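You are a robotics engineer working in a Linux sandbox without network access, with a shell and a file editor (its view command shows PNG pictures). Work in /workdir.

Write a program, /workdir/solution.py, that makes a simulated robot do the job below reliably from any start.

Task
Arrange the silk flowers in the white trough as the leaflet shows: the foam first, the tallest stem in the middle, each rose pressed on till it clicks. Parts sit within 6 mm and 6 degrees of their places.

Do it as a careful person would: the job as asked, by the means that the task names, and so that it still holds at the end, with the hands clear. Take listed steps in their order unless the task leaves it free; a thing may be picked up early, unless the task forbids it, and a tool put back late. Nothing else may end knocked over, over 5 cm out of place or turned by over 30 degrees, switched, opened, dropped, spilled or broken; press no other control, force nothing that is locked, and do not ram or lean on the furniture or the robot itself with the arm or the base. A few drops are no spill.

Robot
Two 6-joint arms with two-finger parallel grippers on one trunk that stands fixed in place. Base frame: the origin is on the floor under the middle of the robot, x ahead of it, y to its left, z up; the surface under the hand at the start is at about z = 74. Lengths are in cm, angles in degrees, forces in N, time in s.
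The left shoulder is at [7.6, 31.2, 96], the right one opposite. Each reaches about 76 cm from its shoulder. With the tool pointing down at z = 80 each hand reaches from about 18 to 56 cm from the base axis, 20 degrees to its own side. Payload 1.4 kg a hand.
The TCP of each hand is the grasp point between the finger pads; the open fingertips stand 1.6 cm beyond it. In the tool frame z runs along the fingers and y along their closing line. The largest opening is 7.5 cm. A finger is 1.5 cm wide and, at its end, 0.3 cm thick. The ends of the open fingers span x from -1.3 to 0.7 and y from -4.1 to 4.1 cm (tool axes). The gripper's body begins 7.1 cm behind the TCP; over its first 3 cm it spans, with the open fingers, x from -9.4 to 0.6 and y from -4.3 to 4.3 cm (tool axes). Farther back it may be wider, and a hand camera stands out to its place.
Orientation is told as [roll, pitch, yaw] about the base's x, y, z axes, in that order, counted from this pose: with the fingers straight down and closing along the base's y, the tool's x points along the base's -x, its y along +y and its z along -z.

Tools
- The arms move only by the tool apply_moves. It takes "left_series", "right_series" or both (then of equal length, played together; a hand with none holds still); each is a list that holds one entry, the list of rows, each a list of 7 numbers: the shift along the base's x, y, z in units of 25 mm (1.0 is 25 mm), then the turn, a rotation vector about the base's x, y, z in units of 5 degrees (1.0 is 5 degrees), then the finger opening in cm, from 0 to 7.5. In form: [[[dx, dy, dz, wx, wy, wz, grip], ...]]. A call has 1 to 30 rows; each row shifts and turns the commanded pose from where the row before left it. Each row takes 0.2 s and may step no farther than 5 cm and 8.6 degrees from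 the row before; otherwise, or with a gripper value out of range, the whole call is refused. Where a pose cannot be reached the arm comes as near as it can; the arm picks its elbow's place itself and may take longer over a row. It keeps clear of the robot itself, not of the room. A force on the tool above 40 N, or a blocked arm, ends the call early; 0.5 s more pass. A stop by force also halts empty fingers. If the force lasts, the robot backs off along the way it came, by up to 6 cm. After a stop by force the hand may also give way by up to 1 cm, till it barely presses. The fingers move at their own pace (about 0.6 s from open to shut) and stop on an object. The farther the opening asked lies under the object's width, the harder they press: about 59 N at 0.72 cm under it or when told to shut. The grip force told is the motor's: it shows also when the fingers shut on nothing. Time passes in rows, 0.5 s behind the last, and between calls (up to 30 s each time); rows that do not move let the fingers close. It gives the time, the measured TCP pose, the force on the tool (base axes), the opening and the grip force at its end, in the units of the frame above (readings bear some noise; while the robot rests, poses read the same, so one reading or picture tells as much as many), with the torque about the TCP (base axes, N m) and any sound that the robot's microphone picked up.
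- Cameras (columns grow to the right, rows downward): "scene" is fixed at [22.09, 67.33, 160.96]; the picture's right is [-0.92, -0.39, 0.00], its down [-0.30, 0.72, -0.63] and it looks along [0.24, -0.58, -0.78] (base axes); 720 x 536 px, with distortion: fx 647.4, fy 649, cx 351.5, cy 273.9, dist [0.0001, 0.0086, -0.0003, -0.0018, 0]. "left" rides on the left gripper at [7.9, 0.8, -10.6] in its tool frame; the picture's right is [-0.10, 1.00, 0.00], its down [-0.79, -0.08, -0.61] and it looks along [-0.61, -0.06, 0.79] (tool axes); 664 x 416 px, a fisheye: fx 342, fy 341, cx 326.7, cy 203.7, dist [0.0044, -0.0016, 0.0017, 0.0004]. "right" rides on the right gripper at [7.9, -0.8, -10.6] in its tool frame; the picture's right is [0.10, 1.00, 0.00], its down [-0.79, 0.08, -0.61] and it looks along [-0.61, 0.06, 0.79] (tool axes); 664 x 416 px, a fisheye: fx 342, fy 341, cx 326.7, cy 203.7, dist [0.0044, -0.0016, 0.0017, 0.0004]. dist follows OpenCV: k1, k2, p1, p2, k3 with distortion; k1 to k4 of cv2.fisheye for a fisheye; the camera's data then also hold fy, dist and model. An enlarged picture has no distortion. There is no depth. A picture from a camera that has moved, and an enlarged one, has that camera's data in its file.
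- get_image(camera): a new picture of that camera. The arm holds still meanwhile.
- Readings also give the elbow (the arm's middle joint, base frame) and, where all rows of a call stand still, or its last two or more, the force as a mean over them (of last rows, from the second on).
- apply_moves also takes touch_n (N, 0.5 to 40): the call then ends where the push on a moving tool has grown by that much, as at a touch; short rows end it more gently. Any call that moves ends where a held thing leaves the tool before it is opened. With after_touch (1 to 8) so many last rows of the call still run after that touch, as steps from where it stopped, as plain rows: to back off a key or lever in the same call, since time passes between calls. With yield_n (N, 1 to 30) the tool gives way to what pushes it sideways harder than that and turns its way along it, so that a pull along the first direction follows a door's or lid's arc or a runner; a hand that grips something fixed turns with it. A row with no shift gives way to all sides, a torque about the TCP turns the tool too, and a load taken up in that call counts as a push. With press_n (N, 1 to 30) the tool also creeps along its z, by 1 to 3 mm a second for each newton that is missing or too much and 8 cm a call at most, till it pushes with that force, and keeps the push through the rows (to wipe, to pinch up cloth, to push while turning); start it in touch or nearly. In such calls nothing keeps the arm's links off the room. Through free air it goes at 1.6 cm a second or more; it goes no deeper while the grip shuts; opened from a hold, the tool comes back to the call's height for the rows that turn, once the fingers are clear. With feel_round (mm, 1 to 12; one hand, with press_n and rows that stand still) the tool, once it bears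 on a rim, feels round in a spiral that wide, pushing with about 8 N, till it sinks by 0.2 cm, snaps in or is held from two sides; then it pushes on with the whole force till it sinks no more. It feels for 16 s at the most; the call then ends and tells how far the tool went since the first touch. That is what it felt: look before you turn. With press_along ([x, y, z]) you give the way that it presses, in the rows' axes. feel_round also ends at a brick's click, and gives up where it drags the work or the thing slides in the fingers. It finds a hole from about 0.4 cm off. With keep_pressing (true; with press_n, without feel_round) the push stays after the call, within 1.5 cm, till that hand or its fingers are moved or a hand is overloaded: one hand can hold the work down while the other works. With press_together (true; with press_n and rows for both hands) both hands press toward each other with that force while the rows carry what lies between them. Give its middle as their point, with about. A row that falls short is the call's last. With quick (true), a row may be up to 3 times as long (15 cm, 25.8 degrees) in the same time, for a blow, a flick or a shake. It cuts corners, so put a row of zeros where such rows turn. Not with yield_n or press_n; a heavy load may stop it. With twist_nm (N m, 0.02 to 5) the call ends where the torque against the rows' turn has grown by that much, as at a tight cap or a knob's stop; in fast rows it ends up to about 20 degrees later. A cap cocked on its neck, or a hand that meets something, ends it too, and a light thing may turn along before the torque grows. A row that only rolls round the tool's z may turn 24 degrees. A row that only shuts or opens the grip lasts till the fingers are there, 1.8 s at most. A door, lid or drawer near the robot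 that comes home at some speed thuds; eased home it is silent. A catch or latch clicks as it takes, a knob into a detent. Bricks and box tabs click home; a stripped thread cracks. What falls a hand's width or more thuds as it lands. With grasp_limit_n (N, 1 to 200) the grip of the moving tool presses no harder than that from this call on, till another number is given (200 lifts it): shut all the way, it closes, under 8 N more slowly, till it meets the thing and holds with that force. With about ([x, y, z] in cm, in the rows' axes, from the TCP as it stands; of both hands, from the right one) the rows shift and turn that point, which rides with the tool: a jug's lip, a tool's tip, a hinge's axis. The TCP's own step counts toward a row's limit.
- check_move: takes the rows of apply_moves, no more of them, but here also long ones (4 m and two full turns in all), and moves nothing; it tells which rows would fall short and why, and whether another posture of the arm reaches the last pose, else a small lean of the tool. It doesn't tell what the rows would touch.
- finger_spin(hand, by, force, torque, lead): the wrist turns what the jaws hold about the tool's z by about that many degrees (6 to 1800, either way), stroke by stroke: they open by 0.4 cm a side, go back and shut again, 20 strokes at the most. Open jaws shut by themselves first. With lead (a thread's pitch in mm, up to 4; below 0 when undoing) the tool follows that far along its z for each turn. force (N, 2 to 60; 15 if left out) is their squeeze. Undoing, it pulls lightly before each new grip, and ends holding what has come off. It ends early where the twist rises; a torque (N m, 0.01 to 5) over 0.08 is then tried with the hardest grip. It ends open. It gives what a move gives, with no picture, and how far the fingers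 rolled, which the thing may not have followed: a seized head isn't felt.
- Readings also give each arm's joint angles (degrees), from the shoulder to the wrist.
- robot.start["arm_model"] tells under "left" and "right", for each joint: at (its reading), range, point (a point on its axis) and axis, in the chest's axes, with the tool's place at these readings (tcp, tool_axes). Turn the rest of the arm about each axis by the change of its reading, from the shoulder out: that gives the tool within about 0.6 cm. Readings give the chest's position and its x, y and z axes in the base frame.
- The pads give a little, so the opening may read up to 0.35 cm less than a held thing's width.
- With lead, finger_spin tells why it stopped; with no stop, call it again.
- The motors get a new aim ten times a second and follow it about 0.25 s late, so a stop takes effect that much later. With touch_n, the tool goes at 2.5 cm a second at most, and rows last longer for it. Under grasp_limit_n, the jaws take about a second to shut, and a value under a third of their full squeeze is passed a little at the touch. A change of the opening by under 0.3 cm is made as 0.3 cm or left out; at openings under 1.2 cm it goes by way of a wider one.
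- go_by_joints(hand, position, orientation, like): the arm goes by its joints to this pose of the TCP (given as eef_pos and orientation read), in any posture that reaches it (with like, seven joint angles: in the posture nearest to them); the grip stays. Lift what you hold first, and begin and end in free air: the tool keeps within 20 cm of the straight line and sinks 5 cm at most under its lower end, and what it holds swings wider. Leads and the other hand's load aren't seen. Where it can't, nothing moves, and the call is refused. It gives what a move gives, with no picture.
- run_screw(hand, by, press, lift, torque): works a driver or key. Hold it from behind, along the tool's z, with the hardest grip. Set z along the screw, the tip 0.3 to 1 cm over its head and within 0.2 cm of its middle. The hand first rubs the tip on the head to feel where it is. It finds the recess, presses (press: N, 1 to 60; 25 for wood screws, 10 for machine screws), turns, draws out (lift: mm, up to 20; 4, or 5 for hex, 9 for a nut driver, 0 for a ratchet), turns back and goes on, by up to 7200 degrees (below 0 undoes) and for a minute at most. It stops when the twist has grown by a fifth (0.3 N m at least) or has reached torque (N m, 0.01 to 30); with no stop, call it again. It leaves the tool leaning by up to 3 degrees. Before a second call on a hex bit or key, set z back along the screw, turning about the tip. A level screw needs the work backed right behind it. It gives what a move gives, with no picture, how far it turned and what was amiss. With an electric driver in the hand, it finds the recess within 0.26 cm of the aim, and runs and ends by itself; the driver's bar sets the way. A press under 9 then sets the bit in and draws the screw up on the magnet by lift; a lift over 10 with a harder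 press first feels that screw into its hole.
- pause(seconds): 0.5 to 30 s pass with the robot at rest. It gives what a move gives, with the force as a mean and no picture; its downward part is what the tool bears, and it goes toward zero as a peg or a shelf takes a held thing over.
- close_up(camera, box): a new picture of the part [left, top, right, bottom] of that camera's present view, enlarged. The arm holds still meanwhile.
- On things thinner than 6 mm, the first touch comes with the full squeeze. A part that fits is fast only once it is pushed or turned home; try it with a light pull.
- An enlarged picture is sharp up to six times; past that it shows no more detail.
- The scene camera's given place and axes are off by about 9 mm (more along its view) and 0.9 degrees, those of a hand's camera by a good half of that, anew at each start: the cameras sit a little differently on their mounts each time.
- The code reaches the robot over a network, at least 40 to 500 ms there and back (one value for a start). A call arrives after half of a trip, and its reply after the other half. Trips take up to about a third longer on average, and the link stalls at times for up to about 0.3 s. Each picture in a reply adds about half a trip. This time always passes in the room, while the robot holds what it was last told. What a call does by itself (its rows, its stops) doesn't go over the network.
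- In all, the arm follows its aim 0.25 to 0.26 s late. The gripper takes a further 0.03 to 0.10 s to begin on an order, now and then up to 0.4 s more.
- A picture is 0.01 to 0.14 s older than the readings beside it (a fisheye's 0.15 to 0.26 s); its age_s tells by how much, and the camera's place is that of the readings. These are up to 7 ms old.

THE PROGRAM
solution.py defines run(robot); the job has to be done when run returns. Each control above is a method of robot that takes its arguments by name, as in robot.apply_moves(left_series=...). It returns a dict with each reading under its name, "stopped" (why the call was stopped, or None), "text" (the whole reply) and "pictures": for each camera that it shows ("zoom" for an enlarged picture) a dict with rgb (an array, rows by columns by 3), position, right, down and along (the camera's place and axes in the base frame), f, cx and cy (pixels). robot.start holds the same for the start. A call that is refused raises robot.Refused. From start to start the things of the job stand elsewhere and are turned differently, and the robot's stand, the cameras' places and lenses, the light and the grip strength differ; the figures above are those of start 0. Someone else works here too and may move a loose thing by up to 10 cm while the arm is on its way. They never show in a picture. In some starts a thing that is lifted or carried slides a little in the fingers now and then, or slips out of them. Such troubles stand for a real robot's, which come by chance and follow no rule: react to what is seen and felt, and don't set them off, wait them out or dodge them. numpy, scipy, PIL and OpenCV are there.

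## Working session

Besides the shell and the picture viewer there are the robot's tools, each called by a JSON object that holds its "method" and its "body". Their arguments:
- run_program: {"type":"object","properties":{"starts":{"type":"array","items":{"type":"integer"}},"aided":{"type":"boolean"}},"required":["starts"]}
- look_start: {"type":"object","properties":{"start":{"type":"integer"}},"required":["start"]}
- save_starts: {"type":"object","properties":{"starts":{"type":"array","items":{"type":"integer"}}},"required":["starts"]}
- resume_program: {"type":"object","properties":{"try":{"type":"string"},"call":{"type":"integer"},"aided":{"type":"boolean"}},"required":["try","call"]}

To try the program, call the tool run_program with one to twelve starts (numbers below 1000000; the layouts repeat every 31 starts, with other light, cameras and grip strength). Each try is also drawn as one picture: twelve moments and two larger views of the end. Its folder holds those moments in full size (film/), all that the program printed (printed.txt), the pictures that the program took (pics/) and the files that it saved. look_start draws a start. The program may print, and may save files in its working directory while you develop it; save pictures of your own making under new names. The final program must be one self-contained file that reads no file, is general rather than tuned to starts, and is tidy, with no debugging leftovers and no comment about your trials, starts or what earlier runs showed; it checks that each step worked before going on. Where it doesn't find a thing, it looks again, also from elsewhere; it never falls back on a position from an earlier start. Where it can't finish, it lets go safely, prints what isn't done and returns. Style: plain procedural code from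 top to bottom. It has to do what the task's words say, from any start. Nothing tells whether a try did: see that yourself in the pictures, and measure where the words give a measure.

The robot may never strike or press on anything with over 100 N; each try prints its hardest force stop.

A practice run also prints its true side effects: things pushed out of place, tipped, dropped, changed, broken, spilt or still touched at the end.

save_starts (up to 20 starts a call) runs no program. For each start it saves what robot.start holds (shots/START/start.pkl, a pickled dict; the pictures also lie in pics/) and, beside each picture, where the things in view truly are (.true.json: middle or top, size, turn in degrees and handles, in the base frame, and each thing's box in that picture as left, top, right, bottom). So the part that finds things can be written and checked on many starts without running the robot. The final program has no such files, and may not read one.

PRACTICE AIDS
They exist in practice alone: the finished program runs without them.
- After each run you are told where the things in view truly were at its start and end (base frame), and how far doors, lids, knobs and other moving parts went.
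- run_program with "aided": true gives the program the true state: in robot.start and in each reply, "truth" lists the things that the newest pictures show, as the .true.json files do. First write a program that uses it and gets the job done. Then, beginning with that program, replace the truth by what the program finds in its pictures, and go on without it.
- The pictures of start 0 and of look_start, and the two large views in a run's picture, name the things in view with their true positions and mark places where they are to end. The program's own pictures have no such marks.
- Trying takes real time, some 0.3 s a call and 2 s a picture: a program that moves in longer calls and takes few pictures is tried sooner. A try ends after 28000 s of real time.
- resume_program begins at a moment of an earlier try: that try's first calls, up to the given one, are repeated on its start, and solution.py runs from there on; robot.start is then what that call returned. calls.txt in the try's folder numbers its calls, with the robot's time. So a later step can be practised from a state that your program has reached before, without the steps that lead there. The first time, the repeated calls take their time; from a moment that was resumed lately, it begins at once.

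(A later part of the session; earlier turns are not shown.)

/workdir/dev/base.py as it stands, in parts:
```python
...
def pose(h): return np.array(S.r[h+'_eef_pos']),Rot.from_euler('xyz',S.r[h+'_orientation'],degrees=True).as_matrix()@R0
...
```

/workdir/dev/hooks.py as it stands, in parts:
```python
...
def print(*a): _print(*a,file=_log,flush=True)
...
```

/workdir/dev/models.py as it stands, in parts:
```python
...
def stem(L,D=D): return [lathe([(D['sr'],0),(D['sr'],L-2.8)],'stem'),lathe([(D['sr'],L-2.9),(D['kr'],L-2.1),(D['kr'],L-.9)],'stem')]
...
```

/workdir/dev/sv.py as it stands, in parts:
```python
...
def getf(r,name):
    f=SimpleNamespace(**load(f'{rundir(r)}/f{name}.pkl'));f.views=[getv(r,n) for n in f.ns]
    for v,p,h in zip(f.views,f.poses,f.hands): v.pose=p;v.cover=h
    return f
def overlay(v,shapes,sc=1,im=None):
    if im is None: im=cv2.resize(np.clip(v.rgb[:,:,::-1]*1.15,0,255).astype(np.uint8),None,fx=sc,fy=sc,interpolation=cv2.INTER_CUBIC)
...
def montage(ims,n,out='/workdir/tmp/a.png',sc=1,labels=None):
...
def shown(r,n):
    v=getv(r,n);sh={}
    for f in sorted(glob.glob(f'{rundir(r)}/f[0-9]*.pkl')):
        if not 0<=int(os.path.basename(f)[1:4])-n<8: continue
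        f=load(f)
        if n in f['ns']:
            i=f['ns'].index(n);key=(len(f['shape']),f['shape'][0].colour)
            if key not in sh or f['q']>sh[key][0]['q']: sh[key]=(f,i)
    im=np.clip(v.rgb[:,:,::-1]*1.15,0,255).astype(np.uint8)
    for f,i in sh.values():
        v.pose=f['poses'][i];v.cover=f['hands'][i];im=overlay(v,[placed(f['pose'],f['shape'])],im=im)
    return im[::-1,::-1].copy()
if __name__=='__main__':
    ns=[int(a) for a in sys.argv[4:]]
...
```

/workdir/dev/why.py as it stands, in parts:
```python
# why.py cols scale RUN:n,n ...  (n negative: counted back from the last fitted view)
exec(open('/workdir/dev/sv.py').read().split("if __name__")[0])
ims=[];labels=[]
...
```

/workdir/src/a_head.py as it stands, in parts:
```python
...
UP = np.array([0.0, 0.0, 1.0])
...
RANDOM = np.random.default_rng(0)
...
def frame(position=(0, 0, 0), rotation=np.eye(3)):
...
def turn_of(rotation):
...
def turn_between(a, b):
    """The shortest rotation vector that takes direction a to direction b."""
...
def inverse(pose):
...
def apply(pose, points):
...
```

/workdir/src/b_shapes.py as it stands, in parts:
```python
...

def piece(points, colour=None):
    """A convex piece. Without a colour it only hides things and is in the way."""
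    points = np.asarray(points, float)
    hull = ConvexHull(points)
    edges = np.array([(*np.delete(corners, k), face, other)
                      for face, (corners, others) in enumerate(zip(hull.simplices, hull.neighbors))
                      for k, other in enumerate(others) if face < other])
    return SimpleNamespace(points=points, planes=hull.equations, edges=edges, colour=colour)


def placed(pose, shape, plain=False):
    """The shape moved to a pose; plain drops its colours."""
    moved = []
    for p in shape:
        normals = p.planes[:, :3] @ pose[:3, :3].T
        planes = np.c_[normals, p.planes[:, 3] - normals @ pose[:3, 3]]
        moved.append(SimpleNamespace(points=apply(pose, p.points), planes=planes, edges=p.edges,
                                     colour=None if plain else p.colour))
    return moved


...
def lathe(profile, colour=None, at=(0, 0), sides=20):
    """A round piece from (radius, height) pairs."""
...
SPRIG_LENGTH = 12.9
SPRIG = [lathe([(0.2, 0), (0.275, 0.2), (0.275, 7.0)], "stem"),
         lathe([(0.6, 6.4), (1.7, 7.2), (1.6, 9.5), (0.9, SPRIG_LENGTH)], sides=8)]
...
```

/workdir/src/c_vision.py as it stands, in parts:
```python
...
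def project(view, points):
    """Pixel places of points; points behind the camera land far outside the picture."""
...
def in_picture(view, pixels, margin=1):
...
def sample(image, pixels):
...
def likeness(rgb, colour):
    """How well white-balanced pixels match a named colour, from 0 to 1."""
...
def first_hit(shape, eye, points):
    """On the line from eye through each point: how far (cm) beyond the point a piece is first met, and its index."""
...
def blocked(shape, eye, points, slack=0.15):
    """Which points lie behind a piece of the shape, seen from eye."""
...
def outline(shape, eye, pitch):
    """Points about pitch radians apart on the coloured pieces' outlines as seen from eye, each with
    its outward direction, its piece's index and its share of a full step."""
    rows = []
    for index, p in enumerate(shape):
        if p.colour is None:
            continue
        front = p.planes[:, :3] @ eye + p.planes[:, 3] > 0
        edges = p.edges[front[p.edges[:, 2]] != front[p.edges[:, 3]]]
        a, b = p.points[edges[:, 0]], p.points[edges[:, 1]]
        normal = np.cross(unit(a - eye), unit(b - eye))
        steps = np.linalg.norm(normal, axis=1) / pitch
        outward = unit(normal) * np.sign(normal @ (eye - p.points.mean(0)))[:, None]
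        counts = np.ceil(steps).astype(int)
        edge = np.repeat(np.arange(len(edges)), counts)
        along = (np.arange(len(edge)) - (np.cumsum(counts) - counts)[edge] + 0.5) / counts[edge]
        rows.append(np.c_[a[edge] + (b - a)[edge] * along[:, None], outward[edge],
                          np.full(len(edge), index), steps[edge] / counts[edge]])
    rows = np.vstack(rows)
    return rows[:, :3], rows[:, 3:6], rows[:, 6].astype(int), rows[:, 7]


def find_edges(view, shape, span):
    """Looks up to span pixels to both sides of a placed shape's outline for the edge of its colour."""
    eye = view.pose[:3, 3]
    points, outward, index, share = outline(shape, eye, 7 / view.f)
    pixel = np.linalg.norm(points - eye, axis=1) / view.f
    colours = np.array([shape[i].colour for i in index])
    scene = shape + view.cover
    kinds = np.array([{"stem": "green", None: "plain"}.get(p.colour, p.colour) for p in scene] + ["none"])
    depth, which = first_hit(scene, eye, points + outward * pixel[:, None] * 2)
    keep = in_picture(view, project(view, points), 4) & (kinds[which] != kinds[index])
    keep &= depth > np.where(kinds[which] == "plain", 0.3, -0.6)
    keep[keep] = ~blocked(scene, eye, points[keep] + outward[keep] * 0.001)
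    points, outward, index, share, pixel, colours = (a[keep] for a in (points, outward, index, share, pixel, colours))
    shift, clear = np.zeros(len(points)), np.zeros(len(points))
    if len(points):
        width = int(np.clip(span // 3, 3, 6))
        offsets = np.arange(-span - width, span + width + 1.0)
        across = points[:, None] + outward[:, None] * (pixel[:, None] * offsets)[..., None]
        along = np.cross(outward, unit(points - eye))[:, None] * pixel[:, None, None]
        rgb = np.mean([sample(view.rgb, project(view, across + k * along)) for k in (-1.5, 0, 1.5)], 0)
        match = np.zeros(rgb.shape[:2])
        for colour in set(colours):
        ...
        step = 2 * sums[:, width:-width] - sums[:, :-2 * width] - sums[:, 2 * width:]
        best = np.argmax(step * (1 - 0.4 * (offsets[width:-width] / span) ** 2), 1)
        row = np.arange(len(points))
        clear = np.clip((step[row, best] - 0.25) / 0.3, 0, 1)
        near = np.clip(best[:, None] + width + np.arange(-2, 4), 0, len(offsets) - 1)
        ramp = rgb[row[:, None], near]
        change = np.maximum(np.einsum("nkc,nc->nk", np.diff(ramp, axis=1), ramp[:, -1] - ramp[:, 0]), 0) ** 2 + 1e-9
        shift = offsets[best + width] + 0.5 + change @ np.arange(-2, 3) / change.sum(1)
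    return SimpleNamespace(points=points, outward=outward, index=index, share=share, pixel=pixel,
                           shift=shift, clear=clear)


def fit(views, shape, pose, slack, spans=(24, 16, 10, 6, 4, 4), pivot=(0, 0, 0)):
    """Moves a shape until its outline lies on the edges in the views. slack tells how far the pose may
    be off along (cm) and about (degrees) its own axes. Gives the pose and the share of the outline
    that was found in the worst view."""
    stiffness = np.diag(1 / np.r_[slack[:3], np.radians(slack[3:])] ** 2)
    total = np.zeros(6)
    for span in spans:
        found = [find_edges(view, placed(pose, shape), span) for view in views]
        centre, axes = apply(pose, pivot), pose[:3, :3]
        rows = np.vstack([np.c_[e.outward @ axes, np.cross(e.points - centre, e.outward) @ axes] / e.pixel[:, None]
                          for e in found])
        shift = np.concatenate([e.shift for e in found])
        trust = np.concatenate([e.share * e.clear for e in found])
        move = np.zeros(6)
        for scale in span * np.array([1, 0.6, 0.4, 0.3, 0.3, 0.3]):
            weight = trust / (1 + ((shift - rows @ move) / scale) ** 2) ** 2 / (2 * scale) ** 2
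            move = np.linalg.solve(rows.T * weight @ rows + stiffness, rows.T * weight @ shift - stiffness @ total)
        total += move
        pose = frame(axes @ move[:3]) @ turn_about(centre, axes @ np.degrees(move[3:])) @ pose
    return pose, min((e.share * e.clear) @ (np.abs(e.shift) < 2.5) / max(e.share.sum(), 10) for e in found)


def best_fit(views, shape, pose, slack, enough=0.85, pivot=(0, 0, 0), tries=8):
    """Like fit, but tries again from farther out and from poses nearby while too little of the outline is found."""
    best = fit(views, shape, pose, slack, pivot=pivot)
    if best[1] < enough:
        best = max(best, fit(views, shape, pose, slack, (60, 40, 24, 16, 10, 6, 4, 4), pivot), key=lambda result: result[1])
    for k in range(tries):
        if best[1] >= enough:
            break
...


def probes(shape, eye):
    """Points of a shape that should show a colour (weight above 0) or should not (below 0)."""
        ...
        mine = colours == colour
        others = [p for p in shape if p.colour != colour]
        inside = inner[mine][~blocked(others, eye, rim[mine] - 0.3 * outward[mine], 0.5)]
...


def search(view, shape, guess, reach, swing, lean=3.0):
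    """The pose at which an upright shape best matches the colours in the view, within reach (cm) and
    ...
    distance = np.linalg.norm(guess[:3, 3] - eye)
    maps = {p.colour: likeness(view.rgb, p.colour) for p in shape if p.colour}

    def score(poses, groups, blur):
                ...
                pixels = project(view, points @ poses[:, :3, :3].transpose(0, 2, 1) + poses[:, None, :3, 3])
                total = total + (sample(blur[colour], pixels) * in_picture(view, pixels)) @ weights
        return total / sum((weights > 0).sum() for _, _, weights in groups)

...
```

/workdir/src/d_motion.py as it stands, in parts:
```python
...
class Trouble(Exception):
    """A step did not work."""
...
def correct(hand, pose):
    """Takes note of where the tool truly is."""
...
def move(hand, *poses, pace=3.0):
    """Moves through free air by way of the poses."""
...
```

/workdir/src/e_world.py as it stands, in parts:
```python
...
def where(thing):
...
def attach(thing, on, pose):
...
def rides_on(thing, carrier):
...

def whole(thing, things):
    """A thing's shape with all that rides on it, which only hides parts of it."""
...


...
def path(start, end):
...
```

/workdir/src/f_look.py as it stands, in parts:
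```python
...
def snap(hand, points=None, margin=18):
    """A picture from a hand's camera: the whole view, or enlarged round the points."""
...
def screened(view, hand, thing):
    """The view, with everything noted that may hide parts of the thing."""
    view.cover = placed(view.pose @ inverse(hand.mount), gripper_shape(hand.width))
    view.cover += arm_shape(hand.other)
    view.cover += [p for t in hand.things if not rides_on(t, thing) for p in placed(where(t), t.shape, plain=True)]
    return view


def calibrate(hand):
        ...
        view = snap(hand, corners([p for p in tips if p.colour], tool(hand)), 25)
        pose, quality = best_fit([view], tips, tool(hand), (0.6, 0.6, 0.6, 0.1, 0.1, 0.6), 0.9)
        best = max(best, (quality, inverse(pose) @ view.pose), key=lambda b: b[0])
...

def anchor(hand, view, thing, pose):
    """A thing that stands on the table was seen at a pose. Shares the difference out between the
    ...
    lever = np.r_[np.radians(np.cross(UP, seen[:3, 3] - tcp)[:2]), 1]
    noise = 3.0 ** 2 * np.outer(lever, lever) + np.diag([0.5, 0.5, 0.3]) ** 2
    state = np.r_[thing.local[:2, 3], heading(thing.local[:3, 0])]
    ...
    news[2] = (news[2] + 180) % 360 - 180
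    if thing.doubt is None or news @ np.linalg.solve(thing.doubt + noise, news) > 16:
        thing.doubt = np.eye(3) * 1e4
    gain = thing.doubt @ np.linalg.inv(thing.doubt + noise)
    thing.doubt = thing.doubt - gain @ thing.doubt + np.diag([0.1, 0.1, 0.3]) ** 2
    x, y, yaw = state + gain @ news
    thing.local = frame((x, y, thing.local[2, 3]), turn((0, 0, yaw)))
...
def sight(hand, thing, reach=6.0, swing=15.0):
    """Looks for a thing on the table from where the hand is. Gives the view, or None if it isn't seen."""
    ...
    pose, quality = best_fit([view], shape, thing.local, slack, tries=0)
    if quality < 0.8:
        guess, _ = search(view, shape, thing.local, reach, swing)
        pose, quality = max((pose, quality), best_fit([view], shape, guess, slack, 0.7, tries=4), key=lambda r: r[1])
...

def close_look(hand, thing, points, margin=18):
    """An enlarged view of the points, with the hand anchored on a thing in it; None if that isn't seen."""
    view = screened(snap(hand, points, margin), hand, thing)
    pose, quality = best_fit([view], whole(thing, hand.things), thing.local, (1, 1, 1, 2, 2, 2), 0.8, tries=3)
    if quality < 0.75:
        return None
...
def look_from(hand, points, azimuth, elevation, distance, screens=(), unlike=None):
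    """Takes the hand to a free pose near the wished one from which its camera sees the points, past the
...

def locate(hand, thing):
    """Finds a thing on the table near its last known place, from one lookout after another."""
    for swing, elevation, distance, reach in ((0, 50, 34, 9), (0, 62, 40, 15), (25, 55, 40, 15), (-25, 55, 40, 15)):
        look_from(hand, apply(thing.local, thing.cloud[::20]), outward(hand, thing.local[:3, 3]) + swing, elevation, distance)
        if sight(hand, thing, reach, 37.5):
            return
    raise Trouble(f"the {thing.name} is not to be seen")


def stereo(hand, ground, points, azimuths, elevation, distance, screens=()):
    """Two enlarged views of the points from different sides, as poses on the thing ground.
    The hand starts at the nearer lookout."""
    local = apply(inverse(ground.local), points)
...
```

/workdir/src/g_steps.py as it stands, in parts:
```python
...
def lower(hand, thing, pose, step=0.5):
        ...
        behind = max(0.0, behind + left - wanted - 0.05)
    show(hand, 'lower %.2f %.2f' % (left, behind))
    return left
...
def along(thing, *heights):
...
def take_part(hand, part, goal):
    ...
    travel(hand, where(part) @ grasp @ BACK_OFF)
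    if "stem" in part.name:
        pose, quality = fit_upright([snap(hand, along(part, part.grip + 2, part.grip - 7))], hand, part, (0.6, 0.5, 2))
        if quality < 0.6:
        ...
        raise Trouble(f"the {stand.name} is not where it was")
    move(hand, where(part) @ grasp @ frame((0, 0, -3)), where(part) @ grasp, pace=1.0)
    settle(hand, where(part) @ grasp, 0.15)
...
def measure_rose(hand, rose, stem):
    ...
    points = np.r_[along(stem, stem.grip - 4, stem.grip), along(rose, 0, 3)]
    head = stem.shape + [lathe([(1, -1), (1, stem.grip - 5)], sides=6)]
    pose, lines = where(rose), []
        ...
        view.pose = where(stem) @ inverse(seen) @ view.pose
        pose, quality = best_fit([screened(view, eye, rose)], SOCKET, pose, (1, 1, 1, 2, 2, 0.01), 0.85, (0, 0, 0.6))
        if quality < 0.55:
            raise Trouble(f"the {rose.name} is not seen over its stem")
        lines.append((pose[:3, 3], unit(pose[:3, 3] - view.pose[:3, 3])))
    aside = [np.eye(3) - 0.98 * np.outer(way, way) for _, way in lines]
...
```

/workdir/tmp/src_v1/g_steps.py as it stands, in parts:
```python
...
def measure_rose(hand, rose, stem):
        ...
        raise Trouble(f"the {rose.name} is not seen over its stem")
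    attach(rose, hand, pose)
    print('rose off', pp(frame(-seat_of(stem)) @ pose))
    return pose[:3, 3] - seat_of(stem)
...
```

```bash
cd /workdir; cat > dev/ed.py <<'E'
def sub(p,a,b,n=1):
    p='/workdir/'+p;s=open(p).read();assert a in s,(p,a);open(p,'w').write(s.replace(a,b) if n==0 else s.replace(a,b,n))
def cut(p,a,b,new):
    p='/workdir/'+p;s=open(p).read();i=s.index(a);j=s.index(b,i) if b else len(s);open(p,'w').write(s[:i]+new+s[j:])
E
python3 - <<'E'
exec(open('/workdir/dev/ed.py').read())
sub('src/b_shapes.py','(0.275, 0.2), (0.275, 7.0)','(0.265, 0.2), (0.265, 7.0)')
p='src/c_vision.py'
cut(p,'def find_edges','    shift, clear = np.zeros','''def open_outline(view, shape):
    """The points of a placed shape's outline that nothing hides and that stand out from what is behind
    them, each with its outward direction, colour, share of a full step and the size of a pixel there."""
    eye = view.pose[:3, 3]
    points, outward, index, share = outline(shape, eye, 7 / view.f)
    pixel = np.linalg.norm(points - eye, axis=1) / view.f
    scene = shape + view.cover
    kinds = np.array([{"stem": "green", None: "plain"}.get(p.colour, p.colour) for p in scene] + ["none"])
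    depth, which = first_hit(scene, eye, points + outward * pixel[:, None] * 2)
    keep = (kinds[which] != kinds[index]) & (depth > np.where(kinds[which] == "plain", 0.3, -0.6))
    keep[keep] = ~blocked(scene, eye, points[keep] + outward[keep] * 0.001)
    return [a[keep] for a in (points, outward, np.array([shape[i].colour for i in index]), share, pixel)]


def find_edges(view, shape, span):
    """Looks up to span pixels to both sides of a placed shape's outline for the edge of its colour."""
    eye = view.pose[:3, 3]
    rim = open_outline(view, shape)
    points, outward, colours, share, pixel = (a[in_picture(view, project(view, rim[0]), 4)] for a in rim)
''')
sub(p,'''    return SimpleNamespace(points=points, outward=outward, index=index, share=share, pixel=pixel,
                           shift=shift, clear=clear)
''','''    return SimpleNamespace(points=points, outward=outward, share=share, pixel=pixel, shift=shift, clear=clear)


def quality_of(edges):
    """The share of an outline that lies on edges: the mean of that overall and of that in the worst direction."""
    found = edges.share * edges.clear * (np.abs(edges.shift) < 3)
    spread = [(edges.outward.T * weights) @ edges.outward + 1.5 * np.eye(3) for weights in (edges.share, found)]
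    overall = found.sum() / max(edges.share.sum(), 10)
    return (overall + min(overall, np.linalg.eigvals(np.linalg.solve(*spread)).real.min())) / 2
''')
sub(p,'''    return pose, min((e.share * e.clear) @ (np.abs(e.shift) < 2.5) / max(e.share.sum(), 10) for e in found)
''','''    return pose, min(map(quality_of, found))
''')
sub(p,'spans=(24, 16, 10, 6, 4, 4)','spans=(24, 16, 10, 6, 5, 5)')
sub(p,'''Gives the pose and the share of the outline
    that was found in the worst view."""''','''Gives the pose and its quality in the
    worst view."""''')
cut(p,'def best_fit','def probes','''def sweep(views, shape, pose, slack, count):
    """Poses, shifted by about slack along their own axes, at which the outline of a shape lies best on
    edges of its colours; each of them well apart from the others in the views."""
    draws = RANDOM.normal(size=(12000, 3)) * 1.3
    shifts = draws * slack[:3] @ pose[:3, :3].T
    scores, moves = -0.01 * np.sum(draws ** 2, 1), []
    for view in views:
        points, outward, colours, share, pixel = open_outline(view, placed(pose, shape))
        near = in_picture(view, project(view, points), -100)
        if not near.any():
            return []
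        middle = points[near].mean(0)
        moves.append(project(view, middle + shifts) - project(view, middle))
        weights = share / np.sqrt((outward @ outward.T) ** 8 @ share + 3)
        for colour in set(colours[near]) - {"stripe"}:
            match = cv2.GaussianBlur(likeness(view.rgb, colour), (0, 0), 2.5)
            mine = near & (colours == colour)
            for side in (-1, 1):
                pixels = project(view, points[mine] + side * 4 * pixel[mine, None] * outward[mine]) + moves[-1][:, None]
                scores -= side * sample(match, pixels) @ weights[mine] / weights[near].sum()
    moves, poses = np.hstack(moves), []
    for _ in range(count):
        best = scores.argmax()
        poses.append(frame(shifts[best]) @ pose)
        scores[np.linalg.norm(moves - moves[best], axis=1) < 12] = -np.inf
    return poses


def best_fit(views, shape, pose, slack, enough=0.85, pivot=(0, 0, 0), tries=5):
    """Like fit, but while the quality is not enough it tries again from farther out and from the best shifted poses."""
    best = fit(views, shape, pose, slack, pivot=pivot)
    if best[1] < enough:
        best = max(best, fit(views, shape, pose, slack, (60, 40, 24, 16, 10, 6, 5, 5), pivot), key=lambda result: result[1])
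    if best[1] < enough and tries:
        for start in sweep(views, shape, best[0] if best[1] > 0.3 else pose, slack, tries):
            best = max(best, fit(views, shape, start, slack, (16, 10, 6, 5, 5), pivot), key=lambda result: result[1])
            if best[1] >= enough:
                break
    return best


''')
E
cat > dev/bench.py <<'E'
exec(open('/workdir/dev/sv.py').read().split("if __name__")[0])
import collections
out=[]
for pat in sys.argv[1:]:
  for d in sorted(glob.glob(f'/workdir/runs/{pat}*')):
    r=os.path.basename(d)
    for fn in sorted(glob.glob(d+'/f[0-9]*.pkl')):
        name=os.path.basename(fn)[1:-4];f=getf(r,name)
        sh=f.shape
        if len(sh)==2: sh=SPRIG
        k=dict(f.k);k.pop('tries',None) if k.get('tries',1) else None
        t=time.time();pose,q=best_fit(f.views,sh,f.guess,np.array(f.slack,float),*f.a,**k);t=time.time()-t
        piv=f.a[1] if len(f.a)>1 else (0,0,0)
        kind=f'{sh[0].colour}{min(len(sh),5) if sh[0].colour=="stem" else ""}/{len(f.ns)}'
        out.append((kind,r,name,f.q,q,np.linalg.norm(apply(pose,piv)-apply(f.pose,piv)),t))
by=collections.defaultdict(list)
for o in out: by[o[0]].append(o)
for k,v in by.items():
    a=np.array([o[3:] for o in v])
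    print(k,len(v),'old',np.percentile(a[:,0],[0,5,25,50]),'new',np.percentile(a[:,1],[0,5,25,50]),'t %.2f'%a[:,3].mean())
    print('    ','; '.join('%s %s %.2f>%.2f d%.1f'%(o[1][1:].replace('_start','/'),*o[2:6]) for o in v if o[4]<0.6 or o[5]>0.4 or o[3]<0.6))
E
time python3 dev/bench.py 030 031
```

```text
dark/1 30 old [0.65 0.73 0.78 0.93] new [0.58 0.61 0.67 0.89] t 0.06
     30/1 001_0 0.73>0.65 d0.5; 30/1 002_0 0.73>0.65 d0.4; 31/1 002_0 0.73>0.65 d0.5; 31/7 003_0 0.77>0.58 d0.2
wood/1 127 old [0.06 0.11 0.86 0.92] new [0.07 0.12 0.85 0.91] t 0.07
     30/0 003_0 0.17>0.19 d0.6; 30/0 004_0 0.13>0.13 d0.1; 30/1 005_0 0.13>0.16 d0.0; 30/1 006_0 0.14>0.19 d0.0; 30/2 004_0 0.11>0.12 d0.0; 30/3 003_0 0.12>0.11 d0.1; 30/3 003_1 0.40>0.42 d0.6; 30/3 004_0 0.12>0.11 d0.2; 30/3 004_1 0.71>0.90 d0.6; 30/3 005_0 0.08>0.08 d0.7; 30/4 004_0 0.13>0.16 d0.0; 30/5 003_0 0.16>0.23 d0.0; 30/5 004_0 0.10>0.13 d0.3; 31/0 003_0 0.17>0.20 d0.4; 31/0 004_0 0.12>0.13 d0.0; 31/1 005_0 0.11>0.14 d0.1; 31/1 006_0 0.14>0.18 d0.1; 31/2 004_0 0.11>0.12 d0.1; 31/3 003_0 0.10>0.08 d0.3; 31/3 003_1 0.67>0.56 d0.4; 31/3 004_0 0.06>0.07 d0.0; 31/3 016_0 0.68>0.56 d0.0; 31/6 003_0 0.21>0.23 d0.1; 31/6 004_0 0.11>0.13 d0.0; 31/7 005_1 0.61>0.66 d3.3; 31/7 006_0 0.15>0.14 d0.1
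white/1 117 old [0.69 0.79 0.96 0.99] new [0.66 0.72 0.8  0.95] t 0.14
     31/0 008_0 0.85>0.95 d1.5
foam/1 304 old [0.62 0.88 0.99 1.  ] new [0.43 0.86 0.99 1.  ] t 0.06
     30/1 008_0 0.71>0.57 d0.0; 30/2 006_0 0.69>0.54 d0.0; 30/3 007_0 0.68>0.55 d0.0; 31/0 006_0 0.68>0.53 d0.0; 31/1 008_0 0.71>0.56 d0.0; 31/2 006_0 0.70>0.54 d0.0; 31/6 006_0 0.62>0.43 d0.0; 31/7 008_0 0.66>0.52 d0.0
foam/2 51 old [0.56 0.88 0.91 0.95] new [0.43 0.85 0.89 0.93] t 0.12
     31/0 009_1 0.56>0.43 d1.1
stem3/1 86 old [0.   0.64 0.87 0.94] new [0.   0.69 0.83 0.9 ] t 0.10
     30/0 071_0 0.58>0.70 d0.9; 30/4 083_0 0.89>1.00 d1.0; 30/5 075_0 0.81>1.00 d0.4; 31/1 051_0 0.00>0.00 d0.0; 31/2 051_0 0.00>0.00 d0.0; 31/3 017_0 0.62>0.90 d1.3; 31/3 035_0 0.34>0.66 d1.2
stem3/2 128 old [0.56 0.86 0.93 0.96] new [0.37 0.68 0.86 0.92] t 0.19
     31/1 049_1 0.56>0.37 d0.0; 31/3 019_1 0.89>1.00 d1.0; 31/3 021_1 0.94>1.00 d0.6
green/2 20 old [0.36 0.43 0.68 0.85] new [0.28 0.34 0.44 0.84] t 0.21
     30/0 071_1 0.43>0.34 d0.2; 30/4 063_1 0.84>0.44 d0.0; 30/4 073_1 0.55>0.36 d0.0; 30/4 077_1 0.60>0.43 d0.0; 30/4 083_1 0.44>0.34 d0.2; 30/5 075_1 0.36>0.28 d0.0
stem4/1 33 old [0.76 0.8  0.89 0.94] new [0.67 0.71 0.8  0.88] t 0.20
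     31/6 071_0 0.90>0.89 d0.8; 31/6 093_0 0.91>0.73 d0.6; 31/7 065_0 0.88>0.70 d6.0
green/1 33 old [0.04 0.84 0.94 0.97] new [0.73 0.86 0.94 0.98] t 0.05
     31/6 065_1 0.92>0.86 d0.8; 31/6 074_1 0.85>0.99 d1.5; 31/6 083_1 0.82>0.90 d1.1; 31/7 065_1 0.04>0.73 d1.6
stem2/2 4 old [0.49 0.55 0.77 0.92] new [0.84 0.84 0.88 0.94] t 0.21
     31/6 112_1 0.86>0.90 d0.7; 31/6 116_1 0.49>0.84 d0.2
real	1m53.747s
user	2m5.286s
sys	0m1.456s
```

```bash
cd /workdir; cat > dev/refit.py <<'E'
# refit.py cols scale RUN/START:name ...   refits with the present code and draws
exec(open('/workdir/dev/sv.py').read().split("if __name__")[0])
ims=[];labels=[]
for a in sys.argv[3:]:
    r,names=a.split(':');r=r.replace('/','_start')
    for name in names.split(','):
        f=getf(r,name);sh=SPRIG if len(f.shape)==2 else f.shape
        k=dict(f.k);k.pop('tries',None) if k.get('tries',1) else None
        pose,q=best_fit(f.views,sh,f.guess,np.array(f.slack,float),*f.a,**k)
        print(a,name,'%.2f %.2f'%(f.q,q),(inverse(f.guess)@pose)[:3,3],turn_of(inverse(f.guess)@pose))
        for v in f.views:
            ims.append(overlay(v,[placed(pose,sh)])[::-1,::-1].copy());labels.append(f'{r[1:3]}/{r[9:]} {name} {q:.2f}')
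montage(ims,int(sys.argv[1]),sc=float(sys.argv[2]),labels=labels)
E
python3 dev/refit.py 4 0.6 031/1:049_1,001_0,002_0 031/3:016_0,003_1 031/7:003_0 031/6:093_0
```

```text
031/1:049_1,001_0,002_0 049_1 0.56 0.37 [-0.05 -0.02 -0.15] [-0.09  0.24  0.  ]
031/1:049_1,001_0,002_0 001_0 0.73 0.65 [-0.07 -0.24 -0.72] [ 0.   -0.   -0.09]
031/1:049_1,001_0,002_0 002_0 0.73 0.61 [-0.18 -0.25 -0.23] [ 0. -0. -0.]
031/3:016_0,003_1 016_0 0.68 0.56 [-0.24 -0.26 -0.46] [ 1.67 -2.6   2.45]
031/3:016_0,003_1 003_1 0.67 0.63 [-0.11 -1.79  0.78] [-1.35  0.84  5.3 ]
031/7:003_0 003_0 0.77 0.58 [-0.19  0.14 -0.34] [-0.   -0.   -0.01]
031/6:093_0 093_0 0.91 0.72 [-0.53  0.28  0.15] [ 0.25 -0.18 -0.  ]
```

View /workdir/tmp/a.png

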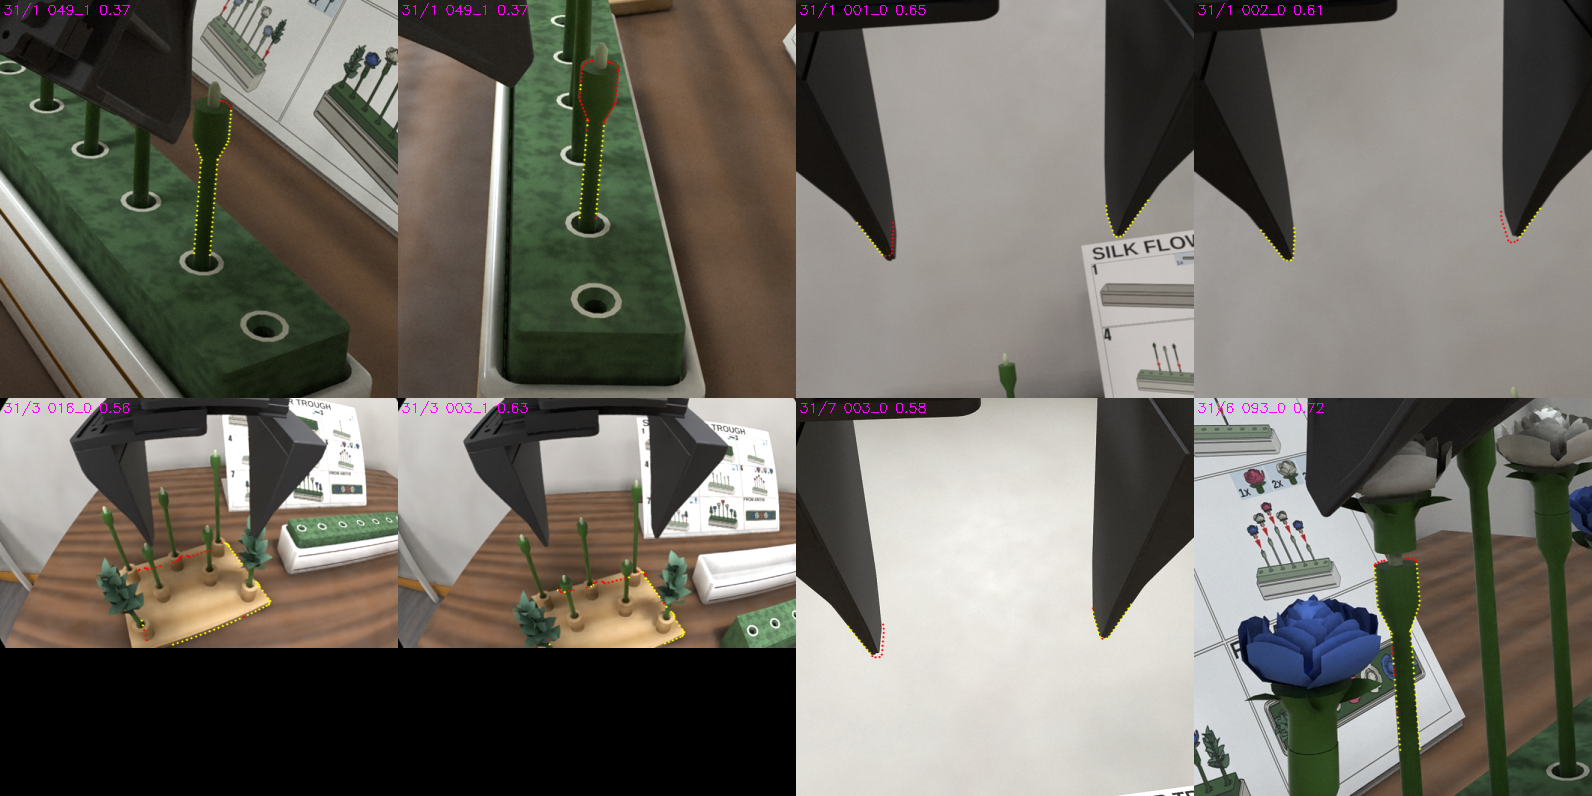

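```bash
cd /workdir; python3 - <<'E'
exec(open('/workdir/dev/sv.py').read().split("if __name__")[0])
for r,name in (('031_start1','001_0'),('031_start1','002_0'),('031_start7','003_0'),('031_start7','002_0'),('031_start0','001_0'),('031_start0','002_0')):
    f=getf(r,name)
    for roll in (0.6,3):
        pose,q=best_fit(f.views,f.shape,f.guess,np.array((.6,.6,.6,.1,.1,roll)),.9)
        d=inverse(f.guess)@pose;print(r,name,roll,'%.2f'%q,d[:3,3],turn_of(d))
f=getf('031_start3','016_0');v=f.views[0]
im=overlay(v,[placed(f.pose,f.shape)],2)[::-1,::-1]
m=cv2.resize((likeness(v.rgb,'wood')*255).astype(np.uint8),None,fx=2,fy=2)[::-1,::-1]
cv2.imwrite('/workdir/tmp/a.png',np.hstack([im[300:,250:1000],cv2.cvtColor(m,8)[300:,250:1000]]))
E
```

```text
031_start1 001_0 0.6 0.65 [-0.07 -0.23 -0.73] [ 0.   -0.   -0.06]
031_start1 001_0 3 1.00 [-0.1  -0.31 -0.53] [ 0.   -0.   -1.55]
031_start1 002_0 0.6 0.65 [-0.07 -0.24 -0.72] [ 0.   -0.   -0.09]
031_start1 002_0 3 0.99 [-0.1  -0.31 -0.53] [ 0.   -0.   -1.56]
031_start7 003_0 0.6 0.58 [-0.2   0.13 -0.31] [-0.   -0.   -0.07]
031_start7 003_0 3 0.73 [-0.16  0.19 -0.48] [-0.01 -0.    0.95]
031_start7 002_0 0.6 0.59 [-0.13  0.14 -0.6 ] [-0.01  0.    0.07]
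031_start7 002_0 3 0.68 [-0.16  0.18 -0.49] [-0.01 -0.    0.8 ]
031_start0 001_0 0.6 0.97 [-0.47 -0.07 -0.23] [ 0.    0.   -0.11]
031_start0 001_0 3 0.98 [-0.47 -0.07 -0.23] [ 0.    0.   -0.18]
031_start0 002_0 0.6 1.00 [-0.25 -0.48  0.38] [-0.    0.    0.14]
031_start0 002_0 3 1.00 [-0.25 -0.48  0.38] [-0.   0.   0.2]
```

View /workdir/tmp/a.png

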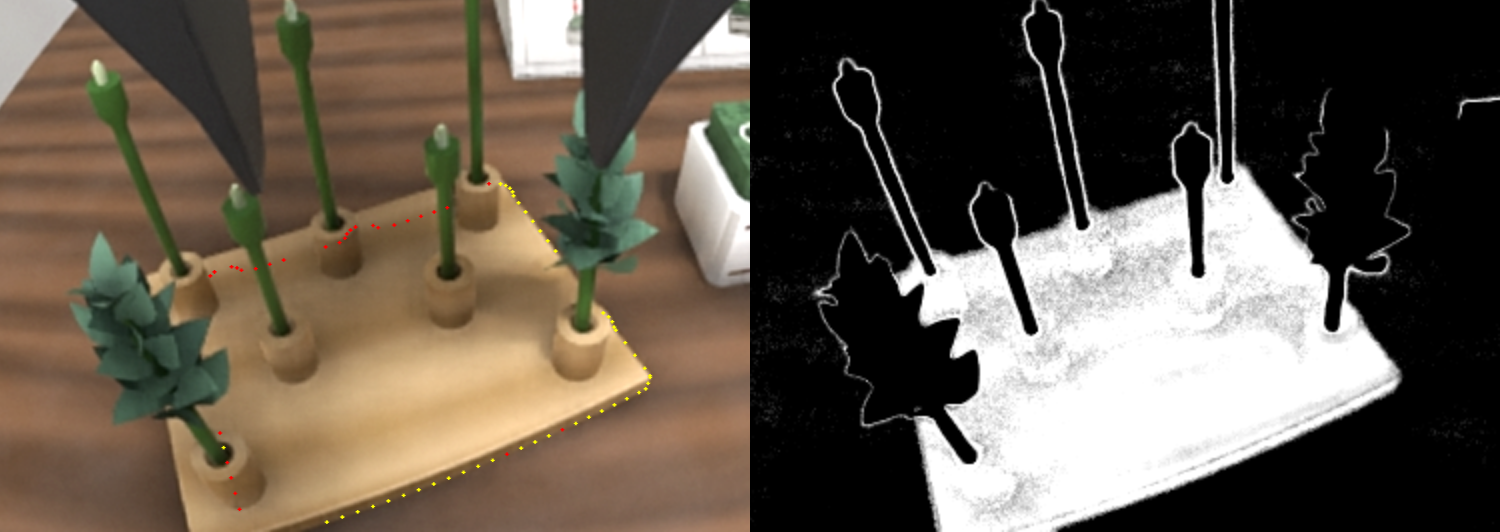

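```bash
cd /workdir; python3 - <<'E'
exec(open('/workdir/dev/ed.py').read())
p='src/b_shapes.py'
sub(p,'''def piece(points, colour=None):
    """A convex piece. Without a colour it only hides things and is in the way."""''','''def piece(points, colour=None):
    """A convex piece. One with a colour is sought in pictures; any other only hides things and is in the way."""''')
sub(p,"edges=edges, colour=colour)","edges=edges, colour=colour, sought=bool(colour))")
sub(p,'"""The shape moved to a pose; plain drops its colours."""','"""The shape moved to a pose; a plain one is not sought."""')
sub(p,'''colour=None if plain else p.colour))''','''colour=p.colour, sought=p.sought and not plain))''')
cut(p,'SPRIG = [','SEAT =','''LEAVES = lathe([(0.6, 6.4), (2.0, 7.0), (1.7, 9.5), (0.9, SPRIG_LENGTH)], "foam", sides=8)
SPRIG = [lathe([(0.2, 0), (0.265, 0.2), (0.265, 7.0)], "stem")] + placed(np.eye(4), [LEAVES], plain=True)

''')
p='src/c_vision.py'
sub(p,"        if p.colour is None:\n","        if not p.sought:\n")
sub(p,"on the coloured pieces' outlines","on the sought pieces' outlines")
cut(p,'    kinds = np.array([{"stem"','def find_edges','''    colours = np.array([p.colour or "none" for p in scene] + ["none"])
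    kinds, sought = np.where(colours == "stem", "green", colours), np.array([p.sought for p in scene] + [True])
    depth, behind = first_hit(scene, eye, points + outward * pixel[:, None] * 2)
    keep = (kinds[behind] != kinds[index]) & (depth > np.where(sought[behind], -0.6, 0.3))
    keep[keep] = ~blocked(scene, eye, points[keep] + outward[keep] * 0.001)
    colours = np.where((kinds[index] == "green") & (kinds[behind] == "foam"), "stem", colours[index])
    return [a[keep] for a in (points, outward, colours, share, pixel)]


''')
cut(p,'def best_fit','def probes','''def best_fit(views, shape, pose, slack, enough=0.85, pivot=(0, 0, 0), tries=5):
    """Like fit, but while the quality is not enough it tries again from farther out and from the best
    shifted poses. Of two fits that are about as good it takes the one nearer to the given pose."""
    def merit(result):
        return result[1] - 0.015 * np.sum(((apply(inverse(pose) @ result[0], pivot) - pivot) / slack[:3]) ** 2)

    best = fit(views, shape, pose, slack, pivot=pivot)
    if merit(best) < enough:
        best = max(best, fit(views, shape, pose, slack, (60, 40, 24, 16, 10, 6, 5, 5), pivot), key=merit)
    if merit(best) < enough and tries:
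        centre = frame(apply(pose, pivot) - apply(best[0], pivot)) @ best[0] if best[1] > 0.3 else pose
        for start in sweep(views, shape, centre, slack, tries):
            best = max(best, fit(views, shape, start, slack, (16, 10, 6, 5, 5), pivot), key=merit)
            if merit(best) >= enough:
                break
    return best


''')
sub(p,"others = [p for p in shape if p.colour != colour]","others = [p for p in shape if p.colour != colour or not p.sought]")
sub(p,"for p in shape if p.colour}","for p in shape if p.sought}")
sub(p,"total = total + (sample(blur[colour], pixels) * in_picture(view, pixels)) @ weights",
 "total = total + np.where(in_picture(view, pixels), sample(blur[colour], pixels), 0.5 + 0.25 * weights) @ weights")
p='src/f_look.py'
sub(p,"(0.6, 0.6, 0.6, 0.1, 0.1, 0.6)","(0.6, 0.6, 0.6, 0.1, 0.1, 3)")
sub(p,"np.diag([0.5, 0.5, 0.3]) ** 2","np.diag([0.8, 0.8, 0.5]) ** 2")
sub(p,"    if thing.doubt is None or news @ np.linalg.solve(thing.doubt + noise, news) > 16:\n",
"    print('   anchor', hand.name, thing.name, news, 'none' if thing.doubt is None else round(news @ np.linalg.solve(thing.doubt + noise, news), 1))\n    if thing.doubt is None or news @ np.linalg.solve(thing.doubt + noise, news) > 16:\n")
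sub(p," + np.diag([0.1, 0.1, 0.3]) ** 2\n","\n")
cut(p,'    if quality < 0.8:\n        guess','def close_look','''    if quality < 0.85:
        guess, _ = search(view, shape, thing.local, reach, swing)
        pose, quality = max((pose, quality), best_fit([view], shape, guess, slack, 0.8), key=lambda r: r[1])
    if quality < 0.7 or np.linalg.norm(turn_between(pose[:3, 2], UP)) > 12:
        return None
    anchor(hand, view, thing, pose)
    return view


def sight_stem(hand, stem, points):
    """An enlarged view of the points, with the hand anchored on the head of a standing stem; None if that isn't seen."""
    view = screened(snap(hand, points, 30), hand, None)
    head = stem.shape + [lathe([(1, -1), (1, stem.grip - 5)], sides=6)]
    head += [p for t in hand.things if t is not stem and not held(t)
             for p in placed(inverse(where(stem)) @ where(t), t.shape, plain=True)]
    pose, quality = best_fit([view], head, where(stem), (1, 1, 1, 1.5, 1.5, 0.01), 0.9, (0, 0, stem.grip))
    if quality < 0.6:
        return None
    view.pose = where(stem) @ inverse(pose) @ view.pose
    correct(hand, view.pose @ inverse(hand.mount))
    return view


''')
sub(p,'''    """The view, with everything noted that may hide parts of the thing."""''','''    """The view, with everything noted that may hide parts of the thing; for None, only the hands with their loads."""''')
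sub(p,"if not rides_on(t, thing) for p in","if (held(t) if thing is None else not rides_on(t, thing))\n                   for p in")
sub(p,"0.8, tries=3)\n    if quality < 0.75:","0.85)\n    if quality < 0.65:")
cut(p,'def locate','def stereo','''def locate(hand, thing):
    """Finds a thing on the table near its last known place, from one lookout after another.
    Where it stands well away from that place, a second look has to bear that out."""
    for swing, elevation, distance, reach in ((0, 50, 36, 9), (0, 60, 42, 15), (25, 55, 40, 15), (-25, 55, 40, 15), (0, 50, 36, 15)):
        place = thing.local[:3, 3]
        look_from(hand, apply(thing.local, thing.cloud[::20]), outward(hand, place) + swing, elevation, distance)
        if sight(hand, thing, reach, 37.5) and np.linalg.norm(thing.local[:3, 3] - place) < 3:
            return
    raise Trouble(f"the {thing.name} is not to be seen")


''')
p='src/e_world.py'
sub(p,'def whole(','''def held(thing):
    return hasattr(thing.on, "robot")


def whole(''')
p='src/g_steps.py'
cut(p,'''    if "stem" in part.name:
        pose, quality''','''    move(hand, where(part) @ grasp @ frame((0, 0, -3))''','''    seen = "stem" in part.name and sight_stem(hand, part, along(part, part.grip + 1.5, part.grip - 5))
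    if not (seen or sight(hand, stand)):
        raise Trouble(f"the {part.name} is not where it was")
''')
cut(p,'''    head = stem.shape + [lathe''','''        pose, quality = best_fit([screened(view, eye, rose)]''','''    lines = []
    for eye in (hand, hand.other):
        view = sight_stem(eye, stem, points)
        if view is None:
            raise Trouble(f"the {stem.name} is not seen under the {rose.name}")
''')
sub(p,"SOCKET, pose, (1, 1, 1, 2, 2, 0.01)","SOCKET, where(rose), (1, 1, 1, 2, 2, 0.01)")
sub(p,"        lines.append((pose","        attach(rose, hand, pose)\n        lines.append((pose")
p='dev/sv.py'
sub(p,"    for v,p,h in zip(f.views,f.poses,f.hands): v.pose=p;v.cover=h\n","    for v,p,h in zip(f.views,f.poses,f.hands): v.pose=p;v.cover=h\n    for q in f.shape+sum(f.hands,[]): q.sought=getattr(q,'sought',bool(q.colour))\n")
E
cat > tmp/t2.py <<'E'
exec(open('/workdir/dev/sv.py').read().split("if __name__")[0])
res=[]
for d in sorted(glob.glob('/workdir/runs/03[01]*')):
    r=os.path.basename(d)
    for fn in sorted(glob.glob(d+'/f0[01]*_1.pkl')):
        name=os.path.basename(fn)[1:-4];f=getf(r,name)
        if len(f.ns)>1 or f.views[0].model!='fisheye': continue
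        f0=getf(r,name[:-1]+'0')
        g,val=search(f.views[0],f.shape,f0.guess,9,37.5)
        pose,q=best_fit(f.views,f.shape,g,np.array(f.slack,float),0.8)
        res.append('%s %s %s %.2f>%.2f d%.1f z%.1f'%(r[1:].replace('_start','/'),name[:3],f.shape[0].colour,f.q,q,np.linalg.norm(pose[:3,3]-f.pose[:3,3]),pose[2,3]-74))
print('; '.join(res))
E
python3 tmp/t2.py
```

```text
30/0 003 wood 0.90>0.87 d0.0 z-0.6; 30/0 004 wood 0.86>0.87 d0.1 z0.7; 30/1 005 wood 0.90>0.87 d0.0 z1.3; 30/1 006 wood 0.92>0.92 d0.1 z-0.9; 30/1 008 foam 1.00>0.99 d0.0 z0.0; 30/2 004 wood 0.92>0.89 d0.1 z0.9; 30/2 006 foam 1.00>0.99 d0.0 z0.1; 30/3 003 wood 0.40>0.86 d6.1 z-0.9; 30/3 004 wood 0.71>0.93 d0.9 z-0.6; 30/3 005 wood 0.96>0.97 d0.1 z-0.3; 30/3 006 white 0.69>0.66 d0.0 z0.1; 30/3 007 foam 1.00>0.99 d0.0 z0.7; 30/4 004 wood 0.96>0.95 d0.0 z0.1; 30/5 003 wood 0.92>0.90 d0.0 z0.1; 30/5 004 wood 1.00>1.00 d0.0 z0.3; 31/0 003 wood 0.87>0.84 d0.0 z-0.6; 31/0 004 wood 0.90>0.87 d0.0 z0.8; 31/0 006 foam 0.99>0.98 d0.0 z-0.1; 31/1 005 wood 0.89>0.87 d0.0 z1.2; 31/1 006 wood 0.91>0.91 d0.1 z-0.9; 31/1 008 foam 1.00>0.99 d0.1 z0.0; 31/2 004 wood 0.92>0.91 d0.2 z0.9; 31/2 006 foam 1.00>0.99 d0.0 z0.1; 31/3 003 wood 0.67>0.71 d1.9 z-1.6; 31/3 004 wood 0.95>0.99 d0.0 z-0.3; 31/3 005 white 0.69>0.66 d0.0 z0.2; 31/3 016 wood 0.92>0.95 d0.0 z2.6; 31/6 003 wood 0.91>0.87 d0.0 z-0.2; 31/6 004 wood 0.93>0.94 d0.1 z0.0; 31/6 006 foam 0.96>0.92 d0.0 z0.3; 31/7 005 wood 0.61>0.59 d3.8 z-2.2; 31/7 006 wood 0.91>0.89 d0.1 z0.7; 31/7 007 white 0.76>0.70 d0.0 z0.4; 31/7 008 foam 0.98>0.96 d0.0 z1.2
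```

```bash
cd /workdir; cat > tmp/t3.py <<'E'
exec(open('/workdir/dev/sv.py').read().split("if __name__")[0])
ims=[];lab=[]
for r,n in (('031_start3','003'),('031_start7','005'),('031_start3','005'),('031_start7','007')):
    f=getf(r,n+'_0');v=f.views[0]
    g,val=search(v,f.shape,f.guess,9,37.5)
    pose,q=best_fit(f.views,f.shape,g,np.array(f.slack,float),0.8)
    print(r,n,val,q,g[:3,3],pose[:3,3])
    ims.append(overlay(v,[placed(pose,f.shape)])[::-1,::-1].copy())
    ims.append(cv2.cvtColor((likeness(v.rgb,f.shape[0].colour)*255).astype(np.uint8),8)[::-1,::-1].copy())
montage([ims[i] for i in (0,1,2,3,4,6)],2)
E
python3 tmp/t3.py
```

```text
031_start3 003 0.8294991913293945 0.8157221448919061 [44.33 35.2  72.95] [44.85 35.42 72.74]
031_start7 005 0.8422979971058745 0.9158154860353276 [47.54 36.85 70.75] [46.26 35.92 72.6 ]
031_start3 005 0.8158877570501198 0.6550407345732712 [50.19  3.42 73.84] [49.78  3.85 74.18]
031_start7 007 0.786510224021165 0.7021959348594741 [49.84  3.85 74.55] [49.67  3.87 74.4 ]
```

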